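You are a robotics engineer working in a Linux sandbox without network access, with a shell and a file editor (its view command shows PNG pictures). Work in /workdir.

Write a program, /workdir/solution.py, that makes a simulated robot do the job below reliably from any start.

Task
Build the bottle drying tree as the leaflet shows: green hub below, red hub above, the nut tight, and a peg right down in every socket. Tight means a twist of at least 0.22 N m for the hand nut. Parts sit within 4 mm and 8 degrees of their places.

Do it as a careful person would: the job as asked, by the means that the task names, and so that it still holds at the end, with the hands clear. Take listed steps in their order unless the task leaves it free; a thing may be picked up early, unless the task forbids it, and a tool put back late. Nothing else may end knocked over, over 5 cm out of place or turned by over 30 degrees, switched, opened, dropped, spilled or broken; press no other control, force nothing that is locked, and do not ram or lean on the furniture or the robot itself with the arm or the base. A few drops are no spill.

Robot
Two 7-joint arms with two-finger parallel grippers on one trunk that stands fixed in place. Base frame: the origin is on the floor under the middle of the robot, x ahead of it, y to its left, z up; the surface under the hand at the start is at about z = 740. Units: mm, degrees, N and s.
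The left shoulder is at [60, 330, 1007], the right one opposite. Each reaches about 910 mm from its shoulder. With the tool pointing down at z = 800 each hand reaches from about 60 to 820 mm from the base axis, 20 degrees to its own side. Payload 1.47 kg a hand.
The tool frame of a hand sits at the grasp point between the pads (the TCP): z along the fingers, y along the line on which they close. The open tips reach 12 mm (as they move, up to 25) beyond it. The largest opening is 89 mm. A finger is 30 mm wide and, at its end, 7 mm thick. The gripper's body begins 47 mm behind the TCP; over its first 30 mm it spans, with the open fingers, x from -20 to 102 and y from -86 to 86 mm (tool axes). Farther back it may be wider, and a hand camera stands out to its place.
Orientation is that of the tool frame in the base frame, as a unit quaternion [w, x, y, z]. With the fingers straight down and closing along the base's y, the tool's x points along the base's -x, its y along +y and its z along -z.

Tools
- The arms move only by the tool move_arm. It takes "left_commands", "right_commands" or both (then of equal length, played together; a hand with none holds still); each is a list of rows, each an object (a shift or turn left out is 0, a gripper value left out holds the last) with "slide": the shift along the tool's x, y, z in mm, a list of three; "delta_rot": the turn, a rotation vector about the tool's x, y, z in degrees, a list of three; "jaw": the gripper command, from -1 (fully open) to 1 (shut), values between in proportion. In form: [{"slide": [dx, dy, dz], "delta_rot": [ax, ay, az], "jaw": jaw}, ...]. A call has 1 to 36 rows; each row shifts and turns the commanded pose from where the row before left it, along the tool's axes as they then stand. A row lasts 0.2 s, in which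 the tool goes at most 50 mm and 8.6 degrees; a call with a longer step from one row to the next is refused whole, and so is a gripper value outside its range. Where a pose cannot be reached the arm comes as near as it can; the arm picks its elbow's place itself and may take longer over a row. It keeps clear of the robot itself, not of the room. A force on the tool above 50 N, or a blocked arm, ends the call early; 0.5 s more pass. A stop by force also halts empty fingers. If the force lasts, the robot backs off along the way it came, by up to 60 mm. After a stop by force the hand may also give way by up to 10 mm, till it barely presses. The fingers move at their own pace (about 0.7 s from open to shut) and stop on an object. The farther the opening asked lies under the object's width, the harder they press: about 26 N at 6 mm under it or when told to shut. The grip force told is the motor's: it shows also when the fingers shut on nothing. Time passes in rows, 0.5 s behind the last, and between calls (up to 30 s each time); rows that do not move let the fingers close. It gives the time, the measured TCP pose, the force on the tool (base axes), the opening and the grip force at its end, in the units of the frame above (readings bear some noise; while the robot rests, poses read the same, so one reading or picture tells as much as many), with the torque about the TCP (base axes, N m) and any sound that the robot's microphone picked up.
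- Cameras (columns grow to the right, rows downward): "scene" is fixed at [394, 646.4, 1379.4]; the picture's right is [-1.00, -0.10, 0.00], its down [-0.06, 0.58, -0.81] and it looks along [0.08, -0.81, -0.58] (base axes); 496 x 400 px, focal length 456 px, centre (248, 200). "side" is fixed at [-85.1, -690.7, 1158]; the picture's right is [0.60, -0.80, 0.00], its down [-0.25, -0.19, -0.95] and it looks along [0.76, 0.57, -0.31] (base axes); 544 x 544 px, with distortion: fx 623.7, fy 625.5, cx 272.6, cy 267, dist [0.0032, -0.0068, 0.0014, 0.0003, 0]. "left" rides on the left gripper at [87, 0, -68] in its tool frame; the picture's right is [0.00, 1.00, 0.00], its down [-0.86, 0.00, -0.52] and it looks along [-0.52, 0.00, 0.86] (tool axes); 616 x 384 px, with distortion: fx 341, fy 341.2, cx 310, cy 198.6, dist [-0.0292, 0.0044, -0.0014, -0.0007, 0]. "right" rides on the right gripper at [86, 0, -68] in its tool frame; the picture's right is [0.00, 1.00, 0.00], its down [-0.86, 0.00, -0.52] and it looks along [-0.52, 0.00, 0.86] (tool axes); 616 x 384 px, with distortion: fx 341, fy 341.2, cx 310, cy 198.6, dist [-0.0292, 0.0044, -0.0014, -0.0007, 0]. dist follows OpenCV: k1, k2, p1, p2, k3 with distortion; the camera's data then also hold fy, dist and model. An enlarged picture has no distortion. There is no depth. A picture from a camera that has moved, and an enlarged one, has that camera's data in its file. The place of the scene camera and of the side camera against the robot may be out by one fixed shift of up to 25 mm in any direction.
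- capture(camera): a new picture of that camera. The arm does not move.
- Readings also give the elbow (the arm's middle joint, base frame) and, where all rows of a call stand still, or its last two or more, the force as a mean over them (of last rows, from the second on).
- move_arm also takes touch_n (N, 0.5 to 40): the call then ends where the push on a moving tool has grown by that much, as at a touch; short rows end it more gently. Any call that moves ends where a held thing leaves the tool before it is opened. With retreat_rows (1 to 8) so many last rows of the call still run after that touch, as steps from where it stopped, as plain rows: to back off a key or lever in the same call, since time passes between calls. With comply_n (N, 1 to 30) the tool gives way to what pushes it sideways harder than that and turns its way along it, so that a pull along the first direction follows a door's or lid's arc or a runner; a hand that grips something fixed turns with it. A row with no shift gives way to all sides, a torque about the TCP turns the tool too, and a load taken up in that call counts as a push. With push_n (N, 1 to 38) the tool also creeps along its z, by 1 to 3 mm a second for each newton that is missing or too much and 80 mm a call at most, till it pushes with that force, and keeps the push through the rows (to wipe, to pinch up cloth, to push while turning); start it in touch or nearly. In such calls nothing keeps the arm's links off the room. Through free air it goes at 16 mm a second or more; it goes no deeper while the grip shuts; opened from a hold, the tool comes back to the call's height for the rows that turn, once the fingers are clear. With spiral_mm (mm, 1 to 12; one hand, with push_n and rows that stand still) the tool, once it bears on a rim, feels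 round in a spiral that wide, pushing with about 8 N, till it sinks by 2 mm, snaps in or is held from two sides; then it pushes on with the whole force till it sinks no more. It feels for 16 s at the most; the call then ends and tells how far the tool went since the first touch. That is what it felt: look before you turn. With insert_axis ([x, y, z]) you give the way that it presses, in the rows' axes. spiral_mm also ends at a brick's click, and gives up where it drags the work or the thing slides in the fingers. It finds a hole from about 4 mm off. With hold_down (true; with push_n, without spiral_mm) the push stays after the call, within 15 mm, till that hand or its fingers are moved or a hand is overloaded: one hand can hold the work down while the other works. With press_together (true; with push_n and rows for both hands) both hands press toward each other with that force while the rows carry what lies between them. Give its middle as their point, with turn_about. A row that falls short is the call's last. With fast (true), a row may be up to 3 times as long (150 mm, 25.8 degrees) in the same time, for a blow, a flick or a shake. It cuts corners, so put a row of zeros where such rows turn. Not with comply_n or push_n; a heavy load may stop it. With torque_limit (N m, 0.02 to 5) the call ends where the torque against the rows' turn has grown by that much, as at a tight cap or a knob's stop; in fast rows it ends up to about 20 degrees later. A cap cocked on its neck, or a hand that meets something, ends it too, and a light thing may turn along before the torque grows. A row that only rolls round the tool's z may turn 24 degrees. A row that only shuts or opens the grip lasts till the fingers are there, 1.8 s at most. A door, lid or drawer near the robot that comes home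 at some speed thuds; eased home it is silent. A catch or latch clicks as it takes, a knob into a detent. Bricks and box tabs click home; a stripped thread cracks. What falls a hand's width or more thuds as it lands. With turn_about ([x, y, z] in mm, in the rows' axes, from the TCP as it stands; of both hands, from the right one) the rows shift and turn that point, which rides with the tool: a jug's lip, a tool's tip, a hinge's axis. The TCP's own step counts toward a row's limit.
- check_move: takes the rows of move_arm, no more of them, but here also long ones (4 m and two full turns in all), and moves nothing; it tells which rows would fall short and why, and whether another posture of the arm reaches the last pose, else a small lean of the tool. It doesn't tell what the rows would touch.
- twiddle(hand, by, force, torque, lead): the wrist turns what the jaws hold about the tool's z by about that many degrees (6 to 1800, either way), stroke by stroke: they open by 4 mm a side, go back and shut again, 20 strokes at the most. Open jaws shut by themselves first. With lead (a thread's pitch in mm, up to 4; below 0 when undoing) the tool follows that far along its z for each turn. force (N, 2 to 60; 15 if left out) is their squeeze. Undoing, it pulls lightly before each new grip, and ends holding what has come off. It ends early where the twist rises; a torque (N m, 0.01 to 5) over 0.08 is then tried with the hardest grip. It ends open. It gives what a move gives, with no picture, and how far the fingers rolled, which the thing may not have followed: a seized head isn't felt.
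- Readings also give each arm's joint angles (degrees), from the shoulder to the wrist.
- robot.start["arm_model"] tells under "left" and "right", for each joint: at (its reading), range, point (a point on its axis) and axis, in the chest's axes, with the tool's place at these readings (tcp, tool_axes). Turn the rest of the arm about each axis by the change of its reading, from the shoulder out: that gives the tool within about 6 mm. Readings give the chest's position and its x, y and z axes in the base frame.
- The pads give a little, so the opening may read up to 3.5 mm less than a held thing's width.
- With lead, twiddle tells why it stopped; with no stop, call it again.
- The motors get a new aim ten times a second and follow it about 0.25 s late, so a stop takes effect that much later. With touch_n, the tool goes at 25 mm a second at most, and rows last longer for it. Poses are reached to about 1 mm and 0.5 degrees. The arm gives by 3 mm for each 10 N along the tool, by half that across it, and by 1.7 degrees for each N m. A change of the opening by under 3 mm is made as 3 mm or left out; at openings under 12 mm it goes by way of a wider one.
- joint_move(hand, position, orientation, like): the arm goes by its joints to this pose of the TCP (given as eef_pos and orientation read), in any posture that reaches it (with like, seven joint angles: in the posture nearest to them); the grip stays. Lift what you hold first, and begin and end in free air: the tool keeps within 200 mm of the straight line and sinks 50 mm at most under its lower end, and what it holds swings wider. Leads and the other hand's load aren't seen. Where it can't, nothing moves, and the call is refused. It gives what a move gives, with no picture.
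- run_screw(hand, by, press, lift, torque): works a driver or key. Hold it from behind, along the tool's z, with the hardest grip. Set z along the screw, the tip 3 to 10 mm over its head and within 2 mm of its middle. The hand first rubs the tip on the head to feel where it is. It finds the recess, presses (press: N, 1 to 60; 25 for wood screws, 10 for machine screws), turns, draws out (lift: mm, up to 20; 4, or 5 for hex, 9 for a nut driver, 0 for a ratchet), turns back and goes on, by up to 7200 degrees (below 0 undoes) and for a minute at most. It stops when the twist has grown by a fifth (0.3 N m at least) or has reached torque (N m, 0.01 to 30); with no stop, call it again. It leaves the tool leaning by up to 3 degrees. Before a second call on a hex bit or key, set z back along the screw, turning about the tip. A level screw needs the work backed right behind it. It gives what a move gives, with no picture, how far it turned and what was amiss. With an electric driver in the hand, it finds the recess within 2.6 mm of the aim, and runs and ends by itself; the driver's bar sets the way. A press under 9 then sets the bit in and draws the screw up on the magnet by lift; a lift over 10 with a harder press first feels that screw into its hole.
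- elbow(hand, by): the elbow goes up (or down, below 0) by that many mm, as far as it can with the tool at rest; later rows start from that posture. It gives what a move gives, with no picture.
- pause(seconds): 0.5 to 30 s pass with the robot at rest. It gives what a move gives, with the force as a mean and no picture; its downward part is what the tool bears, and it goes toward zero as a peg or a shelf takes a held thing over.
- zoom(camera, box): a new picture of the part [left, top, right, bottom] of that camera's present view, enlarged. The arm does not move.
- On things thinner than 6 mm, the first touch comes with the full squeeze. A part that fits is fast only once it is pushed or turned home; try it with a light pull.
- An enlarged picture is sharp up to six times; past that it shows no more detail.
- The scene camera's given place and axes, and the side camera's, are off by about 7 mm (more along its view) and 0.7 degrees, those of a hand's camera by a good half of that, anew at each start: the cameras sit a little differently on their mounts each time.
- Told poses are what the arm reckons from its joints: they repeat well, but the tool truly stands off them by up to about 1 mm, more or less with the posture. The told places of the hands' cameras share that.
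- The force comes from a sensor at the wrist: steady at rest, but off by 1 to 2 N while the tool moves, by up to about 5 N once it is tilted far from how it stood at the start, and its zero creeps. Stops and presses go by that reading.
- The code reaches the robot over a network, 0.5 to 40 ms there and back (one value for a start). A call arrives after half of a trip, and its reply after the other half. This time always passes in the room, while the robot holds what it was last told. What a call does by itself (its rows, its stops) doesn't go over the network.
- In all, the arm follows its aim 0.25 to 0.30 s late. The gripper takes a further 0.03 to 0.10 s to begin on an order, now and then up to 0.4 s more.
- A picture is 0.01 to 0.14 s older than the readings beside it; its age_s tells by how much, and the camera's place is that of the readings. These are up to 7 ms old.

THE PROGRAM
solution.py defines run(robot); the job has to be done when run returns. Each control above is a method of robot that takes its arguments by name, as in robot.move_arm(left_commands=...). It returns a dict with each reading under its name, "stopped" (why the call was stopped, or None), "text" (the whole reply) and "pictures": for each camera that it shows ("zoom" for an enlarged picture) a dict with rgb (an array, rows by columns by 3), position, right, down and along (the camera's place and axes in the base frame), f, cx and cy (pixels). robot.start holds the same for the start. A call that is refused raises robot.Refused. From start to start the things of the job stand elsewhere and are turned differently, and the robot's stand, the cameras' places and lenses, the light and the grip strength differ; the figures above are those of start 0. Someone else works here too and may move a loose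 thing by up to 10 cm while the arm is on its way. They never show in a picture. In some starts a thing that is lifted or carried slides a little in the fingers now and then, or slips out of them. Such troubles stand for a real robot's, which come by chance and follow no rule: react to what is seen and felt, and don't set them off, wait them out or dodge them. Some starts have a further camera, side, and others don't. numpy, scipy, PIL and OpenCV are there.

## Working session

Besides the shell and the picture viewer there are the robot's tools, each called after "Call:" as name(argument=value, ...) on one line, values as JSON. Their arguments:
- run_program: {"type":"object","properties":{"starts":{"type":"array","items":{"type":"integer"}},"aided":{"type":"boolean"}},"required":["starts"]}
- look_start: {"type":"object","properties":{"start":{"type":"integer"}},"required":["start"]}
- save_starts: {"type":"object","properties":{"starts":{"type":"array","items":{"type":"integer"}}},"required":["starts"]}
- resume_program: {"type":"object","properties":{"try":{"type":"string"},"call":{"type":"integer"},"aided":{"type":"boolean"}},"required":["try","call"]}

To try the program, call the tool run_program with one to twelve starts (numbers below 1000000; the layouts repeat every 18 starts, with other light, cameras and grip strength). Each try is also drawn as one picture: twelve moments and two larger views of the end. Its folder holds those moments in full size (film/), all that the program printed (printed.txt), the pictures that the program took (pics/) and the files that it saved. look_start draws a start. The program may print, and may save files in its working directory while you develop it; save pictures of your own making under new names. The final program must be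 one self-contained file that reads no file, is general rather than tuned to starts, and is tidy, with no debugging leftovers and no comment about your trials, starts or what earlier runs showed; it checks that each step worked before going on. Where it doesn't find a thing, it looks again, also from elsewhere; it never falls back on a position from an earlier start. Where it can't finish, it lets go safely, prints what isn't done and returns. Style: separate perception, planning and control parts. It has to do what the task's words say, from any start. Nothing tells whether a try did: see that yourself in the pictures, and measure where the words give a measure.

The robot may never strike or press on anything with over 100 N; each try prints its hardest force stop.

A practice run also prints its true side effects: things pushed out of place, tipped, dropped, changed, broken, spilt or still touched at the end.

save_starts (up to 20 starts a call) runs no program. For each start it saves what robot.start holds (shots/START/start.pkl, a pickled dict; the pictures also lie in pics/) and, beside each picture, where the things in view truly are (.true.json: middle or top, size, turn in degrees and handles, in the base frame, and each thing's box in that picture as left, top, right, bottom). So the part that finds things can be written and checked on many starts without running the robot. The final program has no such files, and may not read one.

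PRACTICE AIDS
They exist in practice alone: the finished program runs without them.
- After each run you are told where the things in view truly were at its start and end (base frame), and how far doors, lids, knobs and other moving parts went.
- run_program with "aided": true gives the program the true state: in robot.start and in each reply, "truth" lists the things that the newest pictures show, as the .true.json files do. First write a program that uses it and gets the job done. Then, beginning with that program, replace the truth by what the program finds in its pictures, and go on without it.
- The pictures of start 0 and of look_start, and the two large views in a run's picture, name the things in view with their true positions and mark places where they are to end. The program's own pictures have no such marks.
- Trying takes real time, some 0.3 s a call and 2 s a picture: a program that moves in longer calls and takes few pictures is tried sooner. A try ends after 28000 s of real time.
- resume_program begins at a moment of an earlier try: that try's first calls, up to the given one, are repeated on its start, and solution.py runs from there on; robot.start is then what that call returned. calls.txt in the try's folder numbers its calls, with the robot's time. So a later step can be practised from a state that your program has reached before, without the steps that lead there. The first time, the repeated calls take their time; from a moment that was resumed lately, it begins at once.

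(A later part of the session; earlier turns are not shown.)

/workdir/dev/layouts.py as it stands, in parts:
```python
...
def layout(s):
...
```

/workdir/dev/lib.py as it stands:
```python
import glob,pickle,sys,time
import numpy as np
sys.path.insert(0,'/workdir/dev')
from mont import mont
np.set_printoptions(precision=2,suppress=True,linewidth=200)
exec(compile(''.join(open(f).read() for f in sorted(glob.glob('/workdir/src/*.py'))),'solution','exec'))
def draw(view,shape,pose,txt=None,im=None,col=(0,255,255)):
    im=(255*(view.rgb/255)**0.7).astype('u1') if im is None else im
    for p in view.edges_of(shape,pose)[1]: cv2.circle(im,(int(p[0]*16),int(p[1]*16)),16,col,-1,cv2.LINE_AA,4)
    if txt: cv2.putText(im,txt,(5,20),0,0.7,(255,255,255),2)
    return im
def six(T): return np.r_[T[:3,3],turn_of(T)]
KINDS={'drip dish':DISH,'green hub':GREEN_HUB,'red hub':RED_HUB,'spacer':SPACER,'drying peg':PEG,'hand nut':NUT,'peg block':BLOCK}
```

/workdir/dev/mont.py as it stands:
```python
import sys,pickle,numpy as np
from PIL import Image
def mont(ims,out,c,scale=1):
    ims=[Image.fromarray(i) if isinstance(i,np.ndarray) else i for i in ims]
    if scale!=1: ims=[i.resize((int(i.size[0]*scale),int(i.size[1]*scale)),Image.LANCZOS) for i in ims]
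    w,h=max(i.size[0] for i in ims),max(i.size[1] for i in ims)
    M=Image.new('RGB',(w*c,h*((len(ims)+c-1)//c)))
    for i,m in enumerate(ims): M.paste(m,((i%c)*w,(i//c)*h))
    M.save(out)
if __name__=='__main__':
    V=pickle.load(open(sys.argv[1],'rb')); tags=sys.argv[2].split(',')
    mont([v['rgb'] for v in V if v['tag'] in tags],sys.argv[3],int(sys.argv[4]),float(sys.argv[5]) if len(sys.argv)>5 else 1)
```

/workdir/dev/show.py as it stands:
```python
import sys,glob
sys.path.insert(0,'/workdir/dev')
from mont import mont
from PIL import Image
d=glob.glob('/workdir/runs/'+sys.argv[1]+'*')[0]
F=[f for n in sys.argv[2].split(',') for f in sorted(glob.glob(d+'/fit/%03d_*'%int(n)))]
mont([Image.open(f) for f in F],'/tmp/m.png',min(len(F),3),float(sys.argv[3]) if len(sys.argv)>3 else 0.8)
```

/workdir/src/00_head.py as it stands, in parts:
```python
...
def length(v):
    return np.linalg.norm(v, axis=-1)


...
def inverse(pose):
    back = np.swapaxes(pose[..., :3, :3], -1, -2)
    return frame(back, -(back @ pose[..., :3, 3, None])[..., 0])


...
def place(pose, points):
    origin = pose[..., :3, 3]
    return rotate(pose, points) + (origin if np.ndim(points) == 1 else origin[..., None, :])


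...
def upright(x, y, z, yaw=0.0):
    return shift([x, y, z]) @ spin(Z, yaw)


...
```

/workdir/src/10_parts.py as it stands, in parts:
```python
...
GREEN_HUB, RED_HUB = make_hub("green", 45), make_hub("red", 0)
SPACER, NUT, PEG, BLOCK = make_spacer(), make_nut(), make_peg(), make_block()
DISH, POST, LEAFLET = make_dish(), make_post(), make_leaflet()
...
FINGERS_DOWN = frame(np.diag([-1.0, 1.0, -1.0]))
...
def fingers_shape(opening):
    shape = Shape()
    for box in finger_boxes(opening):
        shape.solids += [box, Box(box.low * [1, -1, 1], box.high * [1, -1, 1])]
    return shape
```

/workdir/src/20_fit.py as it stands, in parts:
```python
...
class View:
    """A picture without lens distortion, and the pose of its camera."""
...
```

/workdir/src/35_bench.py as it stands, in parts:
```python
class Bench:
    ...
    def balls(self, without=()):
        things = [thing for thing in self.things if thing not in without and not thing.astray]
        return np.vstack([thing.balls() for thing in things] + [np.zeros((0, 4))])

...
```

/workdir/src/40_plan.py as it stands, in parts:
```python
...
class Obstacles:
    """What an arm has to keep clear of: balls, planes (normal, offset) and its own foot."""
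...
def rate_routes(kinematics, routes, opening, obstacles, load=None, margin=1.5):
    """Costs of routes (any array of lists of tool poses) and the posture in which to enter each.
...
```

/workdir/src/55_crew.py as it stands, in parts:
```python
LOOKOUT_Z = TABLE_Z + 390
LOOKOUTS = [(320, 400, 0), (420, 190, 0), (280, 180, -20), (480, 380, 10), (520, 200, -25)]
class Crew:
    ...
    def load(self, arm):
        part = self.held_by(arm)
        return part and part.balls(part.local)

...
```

```bash
cd /workdir; for s in 20 25 30; do tail -1 runs/014_start$s/log.txt; done; echo; cut -c1-170 runs/014_start30/log.txt | grep -v "block\|leaflet\|dish\|spacer\|nut\|red hub"; echo;  sed -n '/pick.* nut/,$p' runs/014_start20/log.txt | cut -c1-170 | grep -v "block\|leaflet\|dish"
```

```text
[557] real time 803 {'pause': 185, 'capture': 11, 'joint_move': 315, 'zoom': 45, 'move_arm': 224} cpu 25.622244264 22:45:13
[492] real time 872 {'pause': 130, 'capture': 11, 'joint_move': 235, 'zoom': 40, 'move_arm': 201, 'twiddle': 227} cpu 30.03158208 22:46:22
[140] real time 187 {'pause': 21, 'capture': 10, 'joint_move': 123, 'zoom': 14} cpu 20.163464637 22:34:57

[4] > survey 
[15]    fit 2 green hub sup 0.91 at [438.29 134.35 729.08] yaw -36.9 d [  4.79  -6.15 -10.92  -0.02   0.15 -36.95]
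[38] SETBACK there is no clear way for the left arm
[38] > survey 
[51]    fit 11 green hub sup 0.93 at [438.37 134.45 729.37] yaw -36.9 d [  7.53  -1.91 -10.63  -0.05   0.12   0.02]
[78] > calibrate  left
[82]    fit 19 green hub sup 0.94 at [436.64 133.77 727.97] yaw -37.0 d [ -0.98  -1.58 -12.03   0.07   0.29  -0.06]
[85]    fit 20 green hub sup 0.58 at [437.72 137.85 731.14] yaw -40.4 d [-2.57  2.33 -8.86 -0.55 -1.63 -3.43]
[88]    fit 21 green hub sup 0.94 at [434.78 133.15 727.94] yaw -37.0 d [ -2.09  -3.19 -12.06  -0.28  -0.18  -0.04]
[92]    fit 22 green hub sup 0.56 at [434.45 135.55 731.09] yaw -39.9 d [-3.8  -1.47 -8.91  1.22 -0.35 -2.99]
[96]    fit 23 green hub sup 0.97 at [439.75 138.14 728.21] yaw -37.0 d [ -1.12   3.78 -11.79   0.18  -0.06  -0.05]
[100]    fit 24 green hub sup 0.57 at [437.59 133.85 732.98] yaw -40.4 d [-0.27 -0.95 -7.02 -1.6   0.19 -3.47]
[100] > solve_mount 
[100] < solve_mount [-0.06  1.59 -8.03 -0.69  0.32  0.24] 2.96
[100] SETBACK the views of the green hub disagree by 3.0 mm
[100] > survey 
[107]    fit 26 green hub sup 0.91 at [438.12 134.37 729.41] yaw -36.9 d [  7.38  -2.13 -10.59  -0.04   0.09   0.02]
[130] SETBACK there is no clear way for the left arm
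[140] real time 187 {'pause': 21, 'capture': 10, 'joint_move': 123, 'zoom': 14} cpu 20.163464637 22:34:57

[322] > pick  errand(1.31 right nut[ 777. -138.  740.] tilt 12)
[327]    fit 66 nut sup 0.88 at [ 777.26 -137.49  740.  ] yaw -24.7 d [ 0.17  0.68  0.    0.   -0.   -0.01]
[330]    fit 67 nut sup 0.94 at [ 776.87 -137.45  740.03] yaw -24.6 d [-0.38 -0.13  0.03  0.    0.    0.1 ]
[333]    fit 68 nut sup 0.92 at [ 777.09 -137.48  740.03] yaw -24.6 d [ 0.21  0.06  0.   -0.    0.    0.01]
[335] > set_down  right nut[ 777. -138.  800.] nut[460. -40. 740.]
[337]    fit 69 nut sup 0.91 at [ 777.18 -137.47  799.92] yaw -24.6 d [-0.21  0.35 -0.36  0.08  2.15  0.01]
[337]    fit 70 nut sup 0.60 at [ 774.44 -139.36  802.03] yaw -26.5 d [ 0.61  0.28 -3.39 -0.04 -1.2  -0.01]
[342]    fit 71 nut sup 0.55 at [459.41 -39.93 756.82] yaw 0.1 d [-0.8  -0.29  0.83  0.11 -0.81 -0.13]
[342]    fit 72 nut sup 0.46 at [456.87 -43.01 760.78] yaw -2.8 d [-1.66  0.19 -3.22 -0.04  3.15 -0.04]
[347]    feed to 5.0 -> 5.1 F [ 0.01 -0.02 -0.01] off [-0.08 -0.84  5.14 -0.21  0.14  0.2 ]
[349]       stop: move_arm touch
[351]       stop: move_arm touch
[352]    feed to -6.0 -> -0.7 F [-0.16 -0.05  0.34] off [-0.08 -0.24 -0.66 -0.21  0.14  0.2 ]
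[360] > pick  errand(1.14 left nut[460. -40. 740.] tilt 0)
[366]    fit 73 nut sup 0.57 at [460.92 -40.2  739.99] yaw 0.3 d [ 0.92 -0.2  -0.01 -0.   -0.    0.31]
[369]    fit 74 nut sup 0.59 at [460.62 -40.18 740.  ] yaw 0.7 d [-0.3   0.02  0.01  0.    0.    0.39]
[372]    fit 75 nut sup 0.60 at [460.72 -40.47 739.99] yaw 1.2 d [ 0.09 -0.29 -0.01 -0.    0.    0.5 ]
[374] > line_up  left nut[461. -41. 800.] nut[618.  54. 934.] red hub[618.  54. 873.]
[376]    fit 76 nut sup 0.54 at [461.45 -40.32 800.02] yaw 1.3 d [ 0.12  0.13 -0.62  0.04  0.98 -0.07]
[376]    fit 77 nut sup 0.51 at [460.1  -40.43 798.74] yaw 1.3 d [-0.7   0.17  0.63  0.09 -1.94 -0.06]
[376] SETBACK the nut does not show in the fingers as it was gripped
[377] > survey 
[406] > inspect_tree 
[410]    fit 82 red hub sup 0.93 at [618.12  54.1  873.79] yaw 99.4 d [ 0.76  0.15  0.03  0.   -0.    0.15]
[415]    fit 83 nut sup 0.64 at [ 319.67  401.03 1099.91] yaw 120.5 d [-0.87  0.05  1.11 -0.02  1.75 -0.06]
[415]    fit 84 nut sup 0.73 at [ 316.46  397.77 1102.22] yaw 120.3 d [ 1.44  0.19 -0.97 -0.08 -1.24  0.01]
[415] > set_down  left nut[ 316.  398. 1102.] nut[460. -40. 740.]
[417]    fit 85 nut sup 0.70 at [ 316.57  397.8  1102.15] yaw 120.2 d [ 0.    0.05  0.05  0.08 -0.4   0.02]
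[417]    fit 86 nut sup 0.75 at [ 313.25  399.77 1103.92] yaw 120.1 d [ 1.02 -0.21 -1.91  0.13  1.39 -0.11]
[423]    fit 87 nut sup 0.69 at [460.21 -39.69 758.18] yaw 0.1 d [ 0.16  0.2  -0.36  0.01  1.36  0.01]
[423]    fit 88 nut sup 0.60 at [461.79 -36.17 761.02] yaw 0.1 d [ 2.54 -0.17 -2.54  0.14 -4.68 -0.11]
[428]    feed to 5.0 -> 5.1 F [ 0.   -0.01 -0.02] off [ 0.16  0.53  5.13 -0.32  0.04 -0.31]
[430]       stop: move_arm touch
[432]       stop: move_arm touch
[433]    feed to -6.0 -> 1.4 F [-0.3   0.    0.33] off [ 0.56 -0.17  1.43 -0.32  0.04 -0.31]
[441] > pick  errand(1.14 left nut[460. -40. 740.] tilt 0)
[447]    fit 89 nut sup 0.76 at [462.92 -40.76 740.  ] yaw 0.1 d [ 2.92 -0.76 -0.    0.    0.    0.13]
[450]    fit 90 nut sup 0.65 at [461.17 -42.62 740.  ] yaw 0.2 d [-1.75 -1.86  0.   -0.    0.    0.05]
[453]    fit 91 nut sup 0.73 at [462.76 -40.73 739.98] yaw 0.5 d [ 1.59  1.88 -0.02  0.    0.    0.3 ]
[455] > line_up  left nut[464. -41. 800.] nut[618.  54. 934.] red hub[618.  54. 874.]
[457]    fit 92 nut sup 0.63 at [463.26 -41.45 800.56] yaw 0.5 d [-1.42 -0.01 -1.   -0.04  1.85 -0.03]
[457]    fit 93 nut sup 0.58 at [464.84 -36.79 802.71] yaw -0.8 d [ 0.07  0.12 -1.26 -0.03 -3.96  0.  ]
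[462]    fit 94 nut sup 0.75 at [617.75  54.25 966.17] yaw 9.4 d [ 0.51 -0.2  -0.13  0.06  1.1  -0.05]
[462]    fit 95 nut sup 0.66 at [618.82  58.61 967.88] yaw 8.5 d [ 1.25  0.27 -0.77 -0.06 -3.63  0.02]
[468]    fit 96 red hub sup 0.90 at [618.95  53.28 873.78] yaw 99.4 d [-0.94 -0.69  0.02 -0.   -0.    0.06]
[471]    fit 97 nut sup 0.61 at [618.75  53.21 956.01] yaw 9.4 d [-0.01  0.06 -0.26  0.05 -0.13  0.01]
[471]    fit 98 nut sup 0.64 at [616.01  56.64 958.21] yaw 9.2 d [ 1.17  0.72 -1.45 -0.05  0.65  0.04]
[475] > screw_on  left nut[619.  53. 949.] nut[619.  53. 934.]
[478]       stop: move_arm touch
[480]       stop: move_arm touch
[481]    feed to 5.0 -> 14.4 F [-0.09 -0.22  0.56] off [-0.15 -0.08 14.39 -0.03  0.21  0.09]
[482] SETBACK the nut did not go on the stud
[483] > survey 
[511] > inspect_tree 
[515]    fit 103 red hub sup 0.94 at [618.18  53.9  873.79] yaw 99.4 d [ 0.05 -0.24  0.02  0.   -0.   -0.06]
[520]    fit 104 nut sup 0.73 at [ 316.42  400.6  1101.25] yaw 120.3 d [ 0.77 -0.13  1.4   0.02  1.29  0.04]
[520]    fit 105 nut sup 0.69 at [ 307.77  399.82 1103.72] yaw 118.0 d [ 0.43  0.13 -1.32  0.    0.69 -0.02]
[520] > set_down  left nut[ 316.  401. 1101.] nut[460. -40. 740.]
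[522]    fit 106 nut sup 0.60 at [ 314.26  400.38 1101.28] yaw 120.1 d [ 1.34 -0.23  0.15  0.04  2.59  0.05]
[522]    fit 107 nut sup 0.70 at [ 316.79  394.67 1099.44] yaw 120.4 d [-2.01 -0.27  0.68 -0.02  2.04 -0.03]
[528]    fit 108 nut sup 0.57 at [459.78 -39.45 758.6 ] yaw -0.1 d [-0.33 -0.05 -0.48  0.03  1.28  0.01]
[528]    fit 109 nut sup 0.65 at [467.   -33.66 759.76] yaw -1.1 d [ 0.61 -0.06 -2.86  0.   -4.91 -0.02]
[529]       stop: move_arm touch
[530] SETBACK stopped in row 3 (left hand): the force on the tool changed by as much as was asked; the commanded pose now lies on the row's line, as far along as the tool
[533]    fit 110 nut sup 0.71 at [467.86 -32.58 760.8 ] yaw -0.9 d [ 1.02 -0.08 -1.12  0.02 -1.25 -0.03]
[533]    fit 111 nut sup 0.72 at [467.79 -28.66 766.31] yaw -5.7 d [-1.33 -0.23 -1.79  0.01 -2.8  -0.01]
[533] > set_down  left nut[468. -33. 761.] nut[460. -40. 740.]
[535]    fit 112 nut sup 0.67 at [467.38 -33.32 761.03] yaw -0.6 d [-0.17  0.   -0.67  0.09 -2.33 -0.05]
[535]    fit 113 nut sup 0.65 at [478.79 -25.69 768.25] yaw -11.5 d [-0.55  0.14  1.05 -0.06  7.9   0.04]
[539]    fit 114 nut sup 0.67 at [458.88 -40.87 756.35] yaw -0.1 d [-1.   -0.1   1.89  0.03 -0.04 -0.01]
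[539]    fit 115 nut sup 0.63 at [457.82 -42.29 755.55] yaw -0.0 d [-1.99 -0.29  2.81 -0.02 -1.67 -0.05]
[544]    feed to 5.0 -> 6.2 F [-0.45  0.42  1.82] off [ 0.08 -0.37  6.25  0.05  0.15 -0.06]
[546]       stop: move_arm touch
[547]    feed to -6.0 -> 6.2 F [ 0.61 -0.55 -2.01] off [-0.42  0.13  6.25  0.05  0.15 -0.06]
[549]    fit 116 nut sup 0.67 at [459.26 -40.53 745.75] yaw -0.1 d [-0.42  0.04  0.59 -0.07 -0.46  0.02]
[549]    fit 117 nut sup 0.82 at [466.01 -31.83 743.78] yaw -0.6 d [ 1.9   0.37 -0.74 -0.08 -0.5  -0.01]
[557] real time 803 {'pause': 185, 'capture': 11, 'joint_move': 315, 'zoom': 45, 'move_arm': 224} cpu 25.622244264 22:45:13
```

```bash
cd /workdir && sed -n '/pick.* nut/,$p' runs/014_start25/log.txt | cut -c1-170 | grep -v "block\|leaflet\|dish"; grep -h "< height_in" runs/014*/log.txt
```

```text
[327] > pick  errand(1.06 right nut[ 546. -267.  740.] tilt 0)
[332]    fit 67 nut sup 0.94 at [ 544.83 -266.25  740.04] yaw -25.1 d [-0.9  -0.12  0.04  0.    0.   -0.11]
[335]    fit 68 nut sup 0.92 at [ 544.77 -265.89  740.06] yaw -25.2 d [-0.2   0.3   0.03 -0.    0.   -0.09]
[338]    fit 69 nut sup 0.98 at [ 544.62 -266.02  740.12] yaw -25.2 d [-0.08 -0.18  0.06  0.    0.    0.02]
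[340] > line_up  right nut[ 545. -266.  801.] nut[380.  21. 934.] red hub[380.  21. 874.]
[342]    fit 70 nut sup 0.86 at [ 544.26 -266.48  800.76] yaw -25.2 d [ 0.46  0.37 -0.43 -0.13  0.23  0.02]
[342]    fit 71 nut sup 0.88 at [ 544.37 -267.16  801.24] yaw -25.1 d [ 0.8   0.37 -0.87  0.02 -1.47 -0.06]
[347]    fit 72 nut sup 0.87 at [380.41  21.02 964.76] yaw -3.8 d [ 0.6  -0.31  0.09 -0.24 -0.2  -0.07]
[347]    fit 73 nut sup 0.85 at [380.53  21.13 964.56] yaw -3.9 d [ 0.47  0.79  0.31  0.07  0.07 -0.  ]
[353]    fit 74 red hub sup 0.88 at [381.05  21.15 874.11] yaw -3.8 d [ 0.61  0.1   0.29  0.   -0.01  0.04]
[356]    fit 75 nut sup 0.90 at [380.68  21.28 956.6 ] yaw -3.7 d [-0.14  0.2   0.17 -0.07  0.15 -0.09]
[356]    fit 76 nut sup 0.91 at [380.66  21.28 956.59] yaw -3.7 d [-0.16 -0.94  0.16 -0.04 -2.85 -0.09]
[360] > screw_on  right nut[381.  21. 950.] nut[381.  21. 934.]
[363]       stop: move_arm touch
[365]       stop: move_arm touch
[366]    feed to 5.0 -> 7.6 F [0.22 0.23 0.1 ] off [-0.27 -0.69  7.59 -0.02 -0.06 -0.01]
[367]       twiddle 940.0 6 [380.7, 20.9, 967.7]
[368]       twiddle 900.0 6 [380.7, 20.3, 964.9]
[369]       stop: twiddle the twist at the wrist rose to the torque asked for
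[369]       twiddle 310.0 4 [380.5, 20.6, 964.4]
[370] > try_twist right 0.27
[372]       moment [-0.28, 0.01, -0.01] 38.0
[373]       moment [0.07, -0.08, 0.04] 38.0
[374]       moment [-0.02, -0.07, 0.13] 38.0
[375]       moment [0.01, -0.04, 0.13] 37.6
[376]       moment [-0.04, -0.08, 0.13] 37.6
[377]       moment [0.2, -0.14, -0.17] 37.6
[378]       moment [0.11, -0.09, -0.01] 37.6
[379]       moment [0.05, -0.06, 0.13] 37.6
[380]       moment [0.03, -0.04, 0.12] 37.6
[381]       moment [-0.02, -0.03, 0.11] 37.2
[382]       moment [0.05, -0.06, 0.08] 37.2
[383]       moment [0.11, -0.05, 0.03] 37.2
[384]       moment [-0.08, 0.01, 0.08] 37.2
[385]       moment [-0.22, 0.06, 0.0] 37.2
[386]       moment [-0.14, 0.0, -0.01] 36.8
[387]       moment [-0.08, -0.04, -0.01] 36.8
[388]       moment [0.23, -0.05, -0.17] 36.8
[389]       moment [-0.12, 0.0, 0.0] 36.8
[390]       moment [0.04, -0.03, -0.01] 36.4
[391]       moment [0.22, -0.1, -0.09] 36.4
[391] < try_twist 0.14
[394] SETBACK the nut gives way at 0.14 N m
[394] > survey 
[430] > inspect_tree 
[435]    fit 85 red hub sup 0.94 at [381.67  20.36 873.98] yaw -3.7 d [-0.6  -0.55 -0.03  0.   -0.    0.26]
[439] > pick  errand(0.65 left nut[382.  20. 934.] tilt 0) 0.00
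[445]    fit 86 nut sup 0.49 at [381.95  20.26 934.  ] yaw -3.9 d [ 0.28 -0.09  0.    0.    0.   -0.24]
[445]    fit 87 nut sup 0.49 at [381.85  20.19 934.  ] yaw -3.7 d [ 0.18 -0.17  0.    0.03  0.    0.  ]
[445] SETBACK the nut is not where it was
[447] > survey 
[465]    fit 92 nut sup 0.29 at [ 424.04 -129.83  740.  ] yaw -22.1 d [  2.77  -4.01   0.     0.    -0.   -18.36]
[477]    fit 96 nut sup 0.28 at [ 538.48 -140.69  740.  ] yaw -10.3 d [  3.03 -14.66   0.    -0.     0.    -6.58]
[478]    fit 97 nut sup 0.00 at [ 511.33 -109.33  740.  ] yaw -33.7 d [ -0.   0.   0.   0.   0. -30.]
[482]    fit 99 nut sup 0.39 at [ 196.64 -109.35  740.  ] yaw -6.5 d [-1.53  2.56 -0.   -0.   -0.   -2.76]
[482] SETBACK there is no clear way for the left arm
[492] real time 872 {'pause': 130, 'capture': 11, 'joint_move': 235, 'zoom': 40, 'move_arm': 201, 'twiddle': 227} cpu 30.03158208 22:46:22
[191] < height_in 0.07
[257] < height_in 0.24
[317] < height_in -0.24
[194] < height_in -0.15
[260] < height_in 0.04
[323] < height_in 0.00
```

```bash
cd /workdir && python3 dev/show.py 014_start20 69,71,73,75,76,90,94,97,104 0.8; cp /tmp/m.png /tmp/m2.png; python3 dev/show.py 014_start30 20,22,21 0.8;  cut -c1-150 runs/014_start30/log.txt | sed -n '1,13p;29,45p'
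```

```text
[4] > survey 
[14]    fit 1 block sup 0.85 at [503.87 273.24 727.97] yaw -61.6 d [  4.27  -0.36 -12.03  -0.08  -0.08 -61.62]
[15]    fit 2 green hub sup 0.91 at [438.29 134.35 729.08] yaw -36.9 d [  4.79  -6.15 -10.92  -0.02   0.15 -36.95]
[16]    fit 3 spacer sup 0.97 at [562.1  100.31 730.77] yaw 27.9 d [ 4.1  -1.69 -9.23 -0.13  0.07 27.94]
[17]    fit 4 nut sup 0.56 at [523.24 -76.71 738.9 ] yaw 12.1 d [-14.14 -19.78  -1.1    0.14   0.23  12.12]
[19]    fit 5 block sup 0.90 at [ 419.86 -437.6   736.86] yaw 71.7 d [ 0.71  0.4  -3.14 -0.24 -0.3  71.68]
[20]    fit 6 red hub sup 0.94 at [ 380.2  -252.19  737.23] yaw 38.2 d [ 0.66  1.35 -2.77  0.01  0.1  38.19]
[32]    fit 7 leaflet sup 0.94 at [ 552.3  -447.29  739.47] yaw -3.2 d [ 1.96  4.86 -0.53 -0.02  0.01  0.8 ]
[35]    fit 8 leaflet sup 0.86 at [ 552.25 -447.3   739.81] yaw -3.2 d [ 2.2   0.86 -0.19 -0.02  0.01  0.81]
[38]    fit 9 leaflet sup 0.88 at [ 552.28 -447.    739.99] yaw -3.2 d [ 2.2   1.15 -0.01 -0.02  0.01  0.8 ]
[38] SETBACK there is no clear way for the left arm
[38] > survey 
[50]    fit 10 block sup 0.96 at [503.8  273.12 728.35] yaw -61.6 d [  1.4    3.96 -11.65  -0.06  -0.14  -0.  ]
[100] > solve_mount 
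[100] < solve_mount [-0.06  1.59 -8.03 -0.69  0.32  0.24] 2.96
[100] SETBACK the views of the green hub disagree by 3.0 mm
[100] > survey 
[106]    fit 25 block sup 0.96 at [503.53 273.13 728.51] yaw -61.6 d [  1.26   3.73 -11.49  -0.03  -0.1    0.03]
[107]    fit 26 green hub sup 0.91 at [438.12 134.37 729.41] yaw -36.9 d [  7.38  -2.13 -10.59  -0.04   0.09   0.02]
[108]    fit 27 spacer sup 0.98 at [562.17 100.   730.82] yaw 27.8 d [ 2.98 -5.14 -9.18 -0.18  0.07 -0.5 ]
[109]    fit 28 nut sup 0.60 at [513.92 -68.83 739.95] yaw -25.2 d [-21.54 -15.93  -0.05  -0.4    0.11 -14.67]
[111]    fit 29 block sup 0.99 at [ 419.64 -437.43  737.08] yaw 71.6 d [-0.39  0.26 -2.92 -0.32  0.   -0.02]
[112]    fit 30 red hub sup 0.94 at [ 380.09 -251.98  737.42] yaw 38.2 d [ 1.27 -0.47 -2.58  0.04  0.11  0.  ]
[124]    fit 31 leaflet sup 0.94 at [ 552.23 -447.21  739.51] yaw -3.2 d [ 1.89  4.94 -0.49 -0.02  0.01  0.83]
[127]    fit 32 leaflet sup 0.91 at [ 552.19 -447.21  739.85] yaw -3.2 d [ 2.13  0.94 -0.15 -0.02  0.01  0.83]
[130]    fit 33 leaflet sup 0.91 at [ 552.2  -447.    739.99] yaw -3.2 d [ 2.13  1.15 -0.01 -0.02  0.01  0.82]
[130] SETBACK there is no clear way for the left arm
[140] real time 187 {'pause': 21, 'capture': 10, 'joint_move': 123, 'zoom': 14} cpu 20.163464637 22:34:57
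```

View /tmp/m2.png

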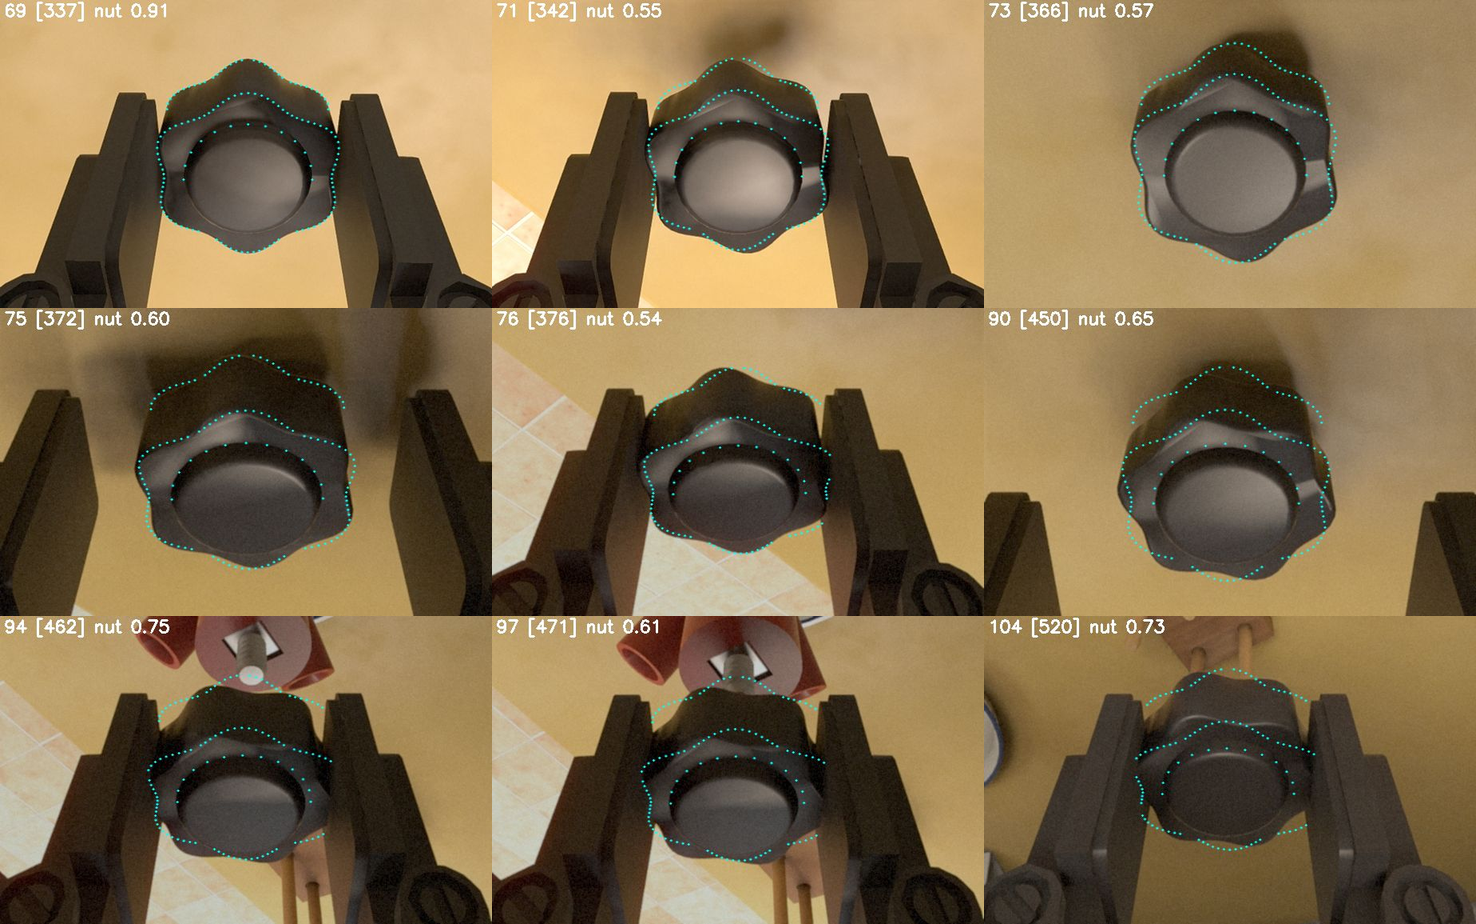

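View /tmp/m.png

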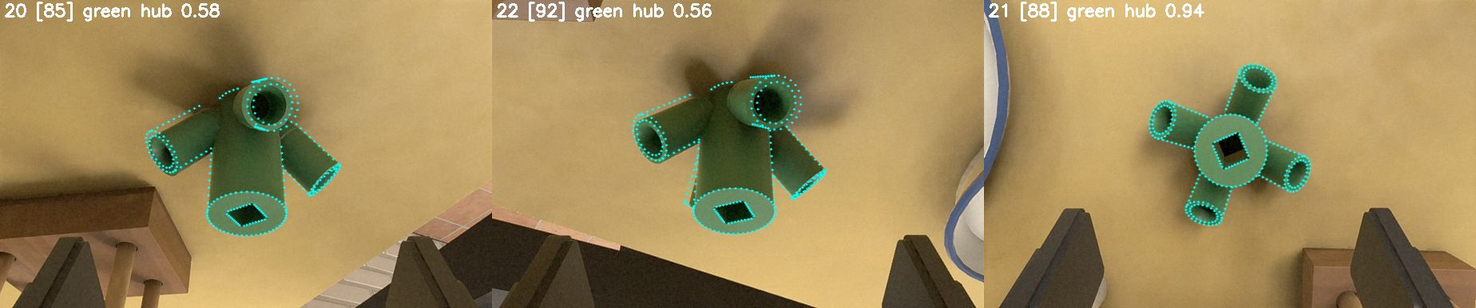

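```bash
cd /workdir && cat > dev/rec.py <<'EOF'
from layouts import *
from PIL import Image
KN={k.name:k for k in (GREEN_HUB,RED_HUB,SPACER,NUT,PEG,BLOCK,DISH,POST,LEAFLET)}
def fits(run):
    d=glob.glob('/workdir/runs/'+run+'*')[0]; out=[]
    with open(d+'/fits.pkl','rb') as f:
        while True:
            try: out.append(dict(pickle.load(f),dir=d))
            except EOFError: return out
def views_of(r):
    F=sorted((int(os.path.basename(f).split('_')[0]),f) for f in glob.glob(r['dir']+'/pics/*zoom*.png'))
    F=[f for n,f in F if n<=r['call']][-len(r['cams']):]; V=[]
    for f,c in zip(F,r['cams']):
        j=json.load(open(f[:-4]+'.json')); j['rgb']=np.array(Image.open(f).convert('RGB'))
        v=View(j); v.pose=c
        tool=c@inverse(r['cams'][-1])@r['tool']
        k=KN[r['name']]; held=length(place(inverse(r['tool'])@r['pose'],k.balls[:,:3])).min()<25 and r['pose'][2,3]>750
        op=r.get('opening', (k.width-1 if held else k.width+18 if k.width<50 else 89))
        v.blockers=[(fingers_shape(op),tool)]+[(KN[n].shape,p) for n,p in r['blockers'] if n]
        V.append(v)
    return V
EOF
ls runs/014_start20/pics | sed -n 8,30p; cd dev; python3 - <<'EOF'
from rec import *
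things,K=layout(12)
for a in K:
  for x,y,yaw in LOOKOUTS:
    side=np.sign(K[a].shoulder[1]); tool=upright(x,side*y,LOOKOUT_Z,side*yaw)@FINGERS_DOWN
    print(a,x,y,rate_routes(K[a],tool[None,None],89,Obstacles(np.zeros((0,4)))))
print(K['left'].low,K['left'].high)
EOF
grep "fit.*\(hub\|spacer\)" ../runs/014_start20/log.txt | sed -n 19,48p | cut -c1-140
```

```text
000_side.png
002_left.json
002_left.png
004_right.json
004_right.png
017_left.json
017_left.png
018_zoom.json
018_zoom.png
019_zoom.json
019_zoom.png
020_zoom.json
020_zoom.png
021_zoom.json
021_zoom.png
022_zoom.json
022_zoom.png
023_right.json
023_right.png
024_zoom.json
024_zoom.png
025_zoom.json
025_zoom.png
left 320 400 (array([0.08]), array([[-68.38, -48.31,  28.69, 121.95,  21.48, 101.76, 136.2 ]]))
left 420 190 (array([0.17]), array([[  83.63,  -27.36,  -45.96,  106.29,  -19.34,   93.29, -140.08]]))
left 280 180 (array([0.08]), array([[  87.44,  -48.76,  -28.33,  122.26,  -21.4 ,  102.  , -136.77]]))
left 480 380 (array([inf]), array([[0., 0., 0., 0., 0., 0., 0.]]))
left 520 200 (array([inf]), array([[0., 0., 0., 0., 0., 0., 0.]]))
right 320 400 (array([0.08]), array([[-68.44, -48.31,  28.69, 121.95,  21.49, 101.75, 136.15]]))
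right 420 190 (array([0.17]), array([[  83.59,  -27.39,  -45.92,  106.32,  -19.34,   93.29, -140.08]]))
right 280 180 (array([0.08]), array([[  87.39,  -48.79,  -28.29,  122.28,  -21.38,  102.01, -136.78]]))
right 480 380 (array([inf]), array([[0., 0., 0., 0., 0., 0., 0.]]))
right 520 200 (array([inf]), array([[0., 0., 0., 0., 0., 0., 0.]]))
[-140. -100. -130.   28. -150.  -70. -163.] [140. 100. 130. 162. 150. 135. 163.]
[133]    fit 30 green hub sup 0.97 at [442.34 202.3  740.02] yaw -20.5 d [ 0.02 -0.48  0.02  0.01  0.    0.06]
[136]    fit 31 green hub sup 0.88 at [442.3  202.43 740.01] yaw -20.4 d [-0.08  0.11 -0.02  0.01  0.01  0.04]
[139]    fit 32 green hub sup 0.87 at [442.21 201.99 739.76] yaw -20.4 d [ 0.06 -0.44 -0.24  0.01  0.01  0.03]
[143]    fit 33 green hub sup 0.94 at [442.79 202.3  800.17] yaw -20.4 d [-0.16  0.29  0.16 -0.01 -0.39  0.06]
[143]    fit 34 green hub sup 0.92 at [442.76 202.27 800.16] yaw -20.4 d [-0.13  0.34  0.14 -0.04 -0.39  0.01]
[148]    fit 35 green hub sup 0.92 at [618.09  53.89 964.68] yaw -79.8 d [ 0.21  0.14 -0.   -0.    0.04  0.11]
[148]    fit 36 green hub sup 0.92 at [618.1   53.89 964.68] yaw -79.7 d [ 0.2   0.15  0.01 -0.01  0.04  0.09]
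[157]    fit 38 green hub sup 0.94 at [618.49  53.34 956.02] yaw -79.7 d [-0.06 -0.22 -0.13  0.   -0.   -0.03]
[157]    fit 39 green hub sup 0.94 at [618.49  53.33 956.02] yaw -79.8 d [-0.07 -0.25 -0.12  0.    0.    0.  ]
[191]    fit 40 green hub sup 0.93 at [618.71  53.08 773.78] yaw -79.6 d [ 0.13 -0.06  0.07  0.02  0.08  0.2 ]
[191]    fit 41 green hub sup 0.93 at [618.71  53.08 773.78] yaw -79.6 d [ 0.13 -0.06  0.07  0.02  0.08  0.2 ]
[202]    fit 42 spacer sup 0.99 at [652.82 360.84 739.82] yaw 1.0 d [-1.36  0.86 -0.18 -0.   -0.    0.12]
[205]    fit 43 spacer sup 1.00 at [653.03 360.62 739.69] yaw 1.0 d [ 0.21 -0.23 -0.13 -0.   -0.    0.  ]
[208]    fit 44 spacer sup 0.91 at [652.8  360.02 739.67] yaw 1.0 d [-0.24 -0.6  -0.02  0.    0.    0.  ]
[212]    fit 45 spacer sup 0.92 at [653.04 360.99 800.  ] yaw 1.0 d [ 0.13  0.6   0.23 -0.22  0.42  0.2 ]
[212]    fit 46 spacer sup 0.92 at [653.1  361.01 800.01] yaw 0.9 d [ 0.18 -0.29  0.18 -0.04  3.36  0.04]
[217]    fit 47 spacer sup 1.00 at [618.83  54.17 964.23] yaw 9.9 d [ 0.27  0.16  0.2  -0.03  0.15  0.02]
[217]    fit 48 spacer sup 0.75 at [618.75  53.67 966.01] yaw 10.0 d [ 2.53  1.04 -3.36 -0.09  1.13  0.08]
[226]    fit 50 spacer sup 1.00 at [618.64  53.77 956.3 ] yaw 9.9 d [ 0.08  0.07 -0.6  -0.01 -0.17  0.  ]
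[226]    fit 51 spacer sup 1.00 at [618.64  53.76 956.3 ] yaw 9.9 d [ 0.1   0.08 -0.62  0.01 -0.22 -0.01]
[257]    fit 52 spacer sup 0.99 at [618.3   53.64 833.88] yaw 9.9 d [-0.16 -0.03  0.24  0.02 -0.06  0.  ]
[257]    fit 53 spacer sup 0.99 at [618.3   53.64 833.88] yaw 9.9 d [-0.16 -0.03  0.24  0.02 -0.06  0.  ]
[266]    fit 54 red hub sup 0.98 at [ 518.58 -154.85  739.92] yaw -8.5 d [-1.33 -0.57 -0.08  0.    0.    0.05]
[269]    fit 55 red hub sup 0.98 at [ 518.41 -154.95  739.88] yaw -8.5 d [-0.15 -0.13 -0.04 -0.    0.   -0.04]
[272]    fit 56 red hub sup 0.98 at [ 518.55 -155.14  739.95] yaw -8.5 d [ 0.16 -0.16  0.07 -0.01  0.01 -0.02]
[276]    fit 57 red hub sup 0.97 at [ 518.2  -155.12  799.12] yaw -8.6 d [ 0.31 -0.28  0.09  0.03 -0.21  0.07]
[276]    fit 58 red hub sup 0.97 at [ 518.2  -155.12  799.12] yaw -8.6 d [-0.59 -0.28 -0.46  0.02 -0.21  0.08]
[281]    fit 59 red hub sup 0.98 at [618.24  53.75 964.79] yaw 100.0 d [ 0.09 -0.05 -0.48 -0.12  0.02  0.06]
[281]    fit 60 red hub sup 0.99 at [618.23  53.76 964.79] yaw 100.0 d [ 0.1  -0.05 -0.48 -0.12  0.02  0.06]
[290]    fit 62 red hub sup 0.99 at [617.21  54.43 955.36] yaw 99.0 d [-0.17  0.07  0.31  0.07 -0.05 -0.01]
```

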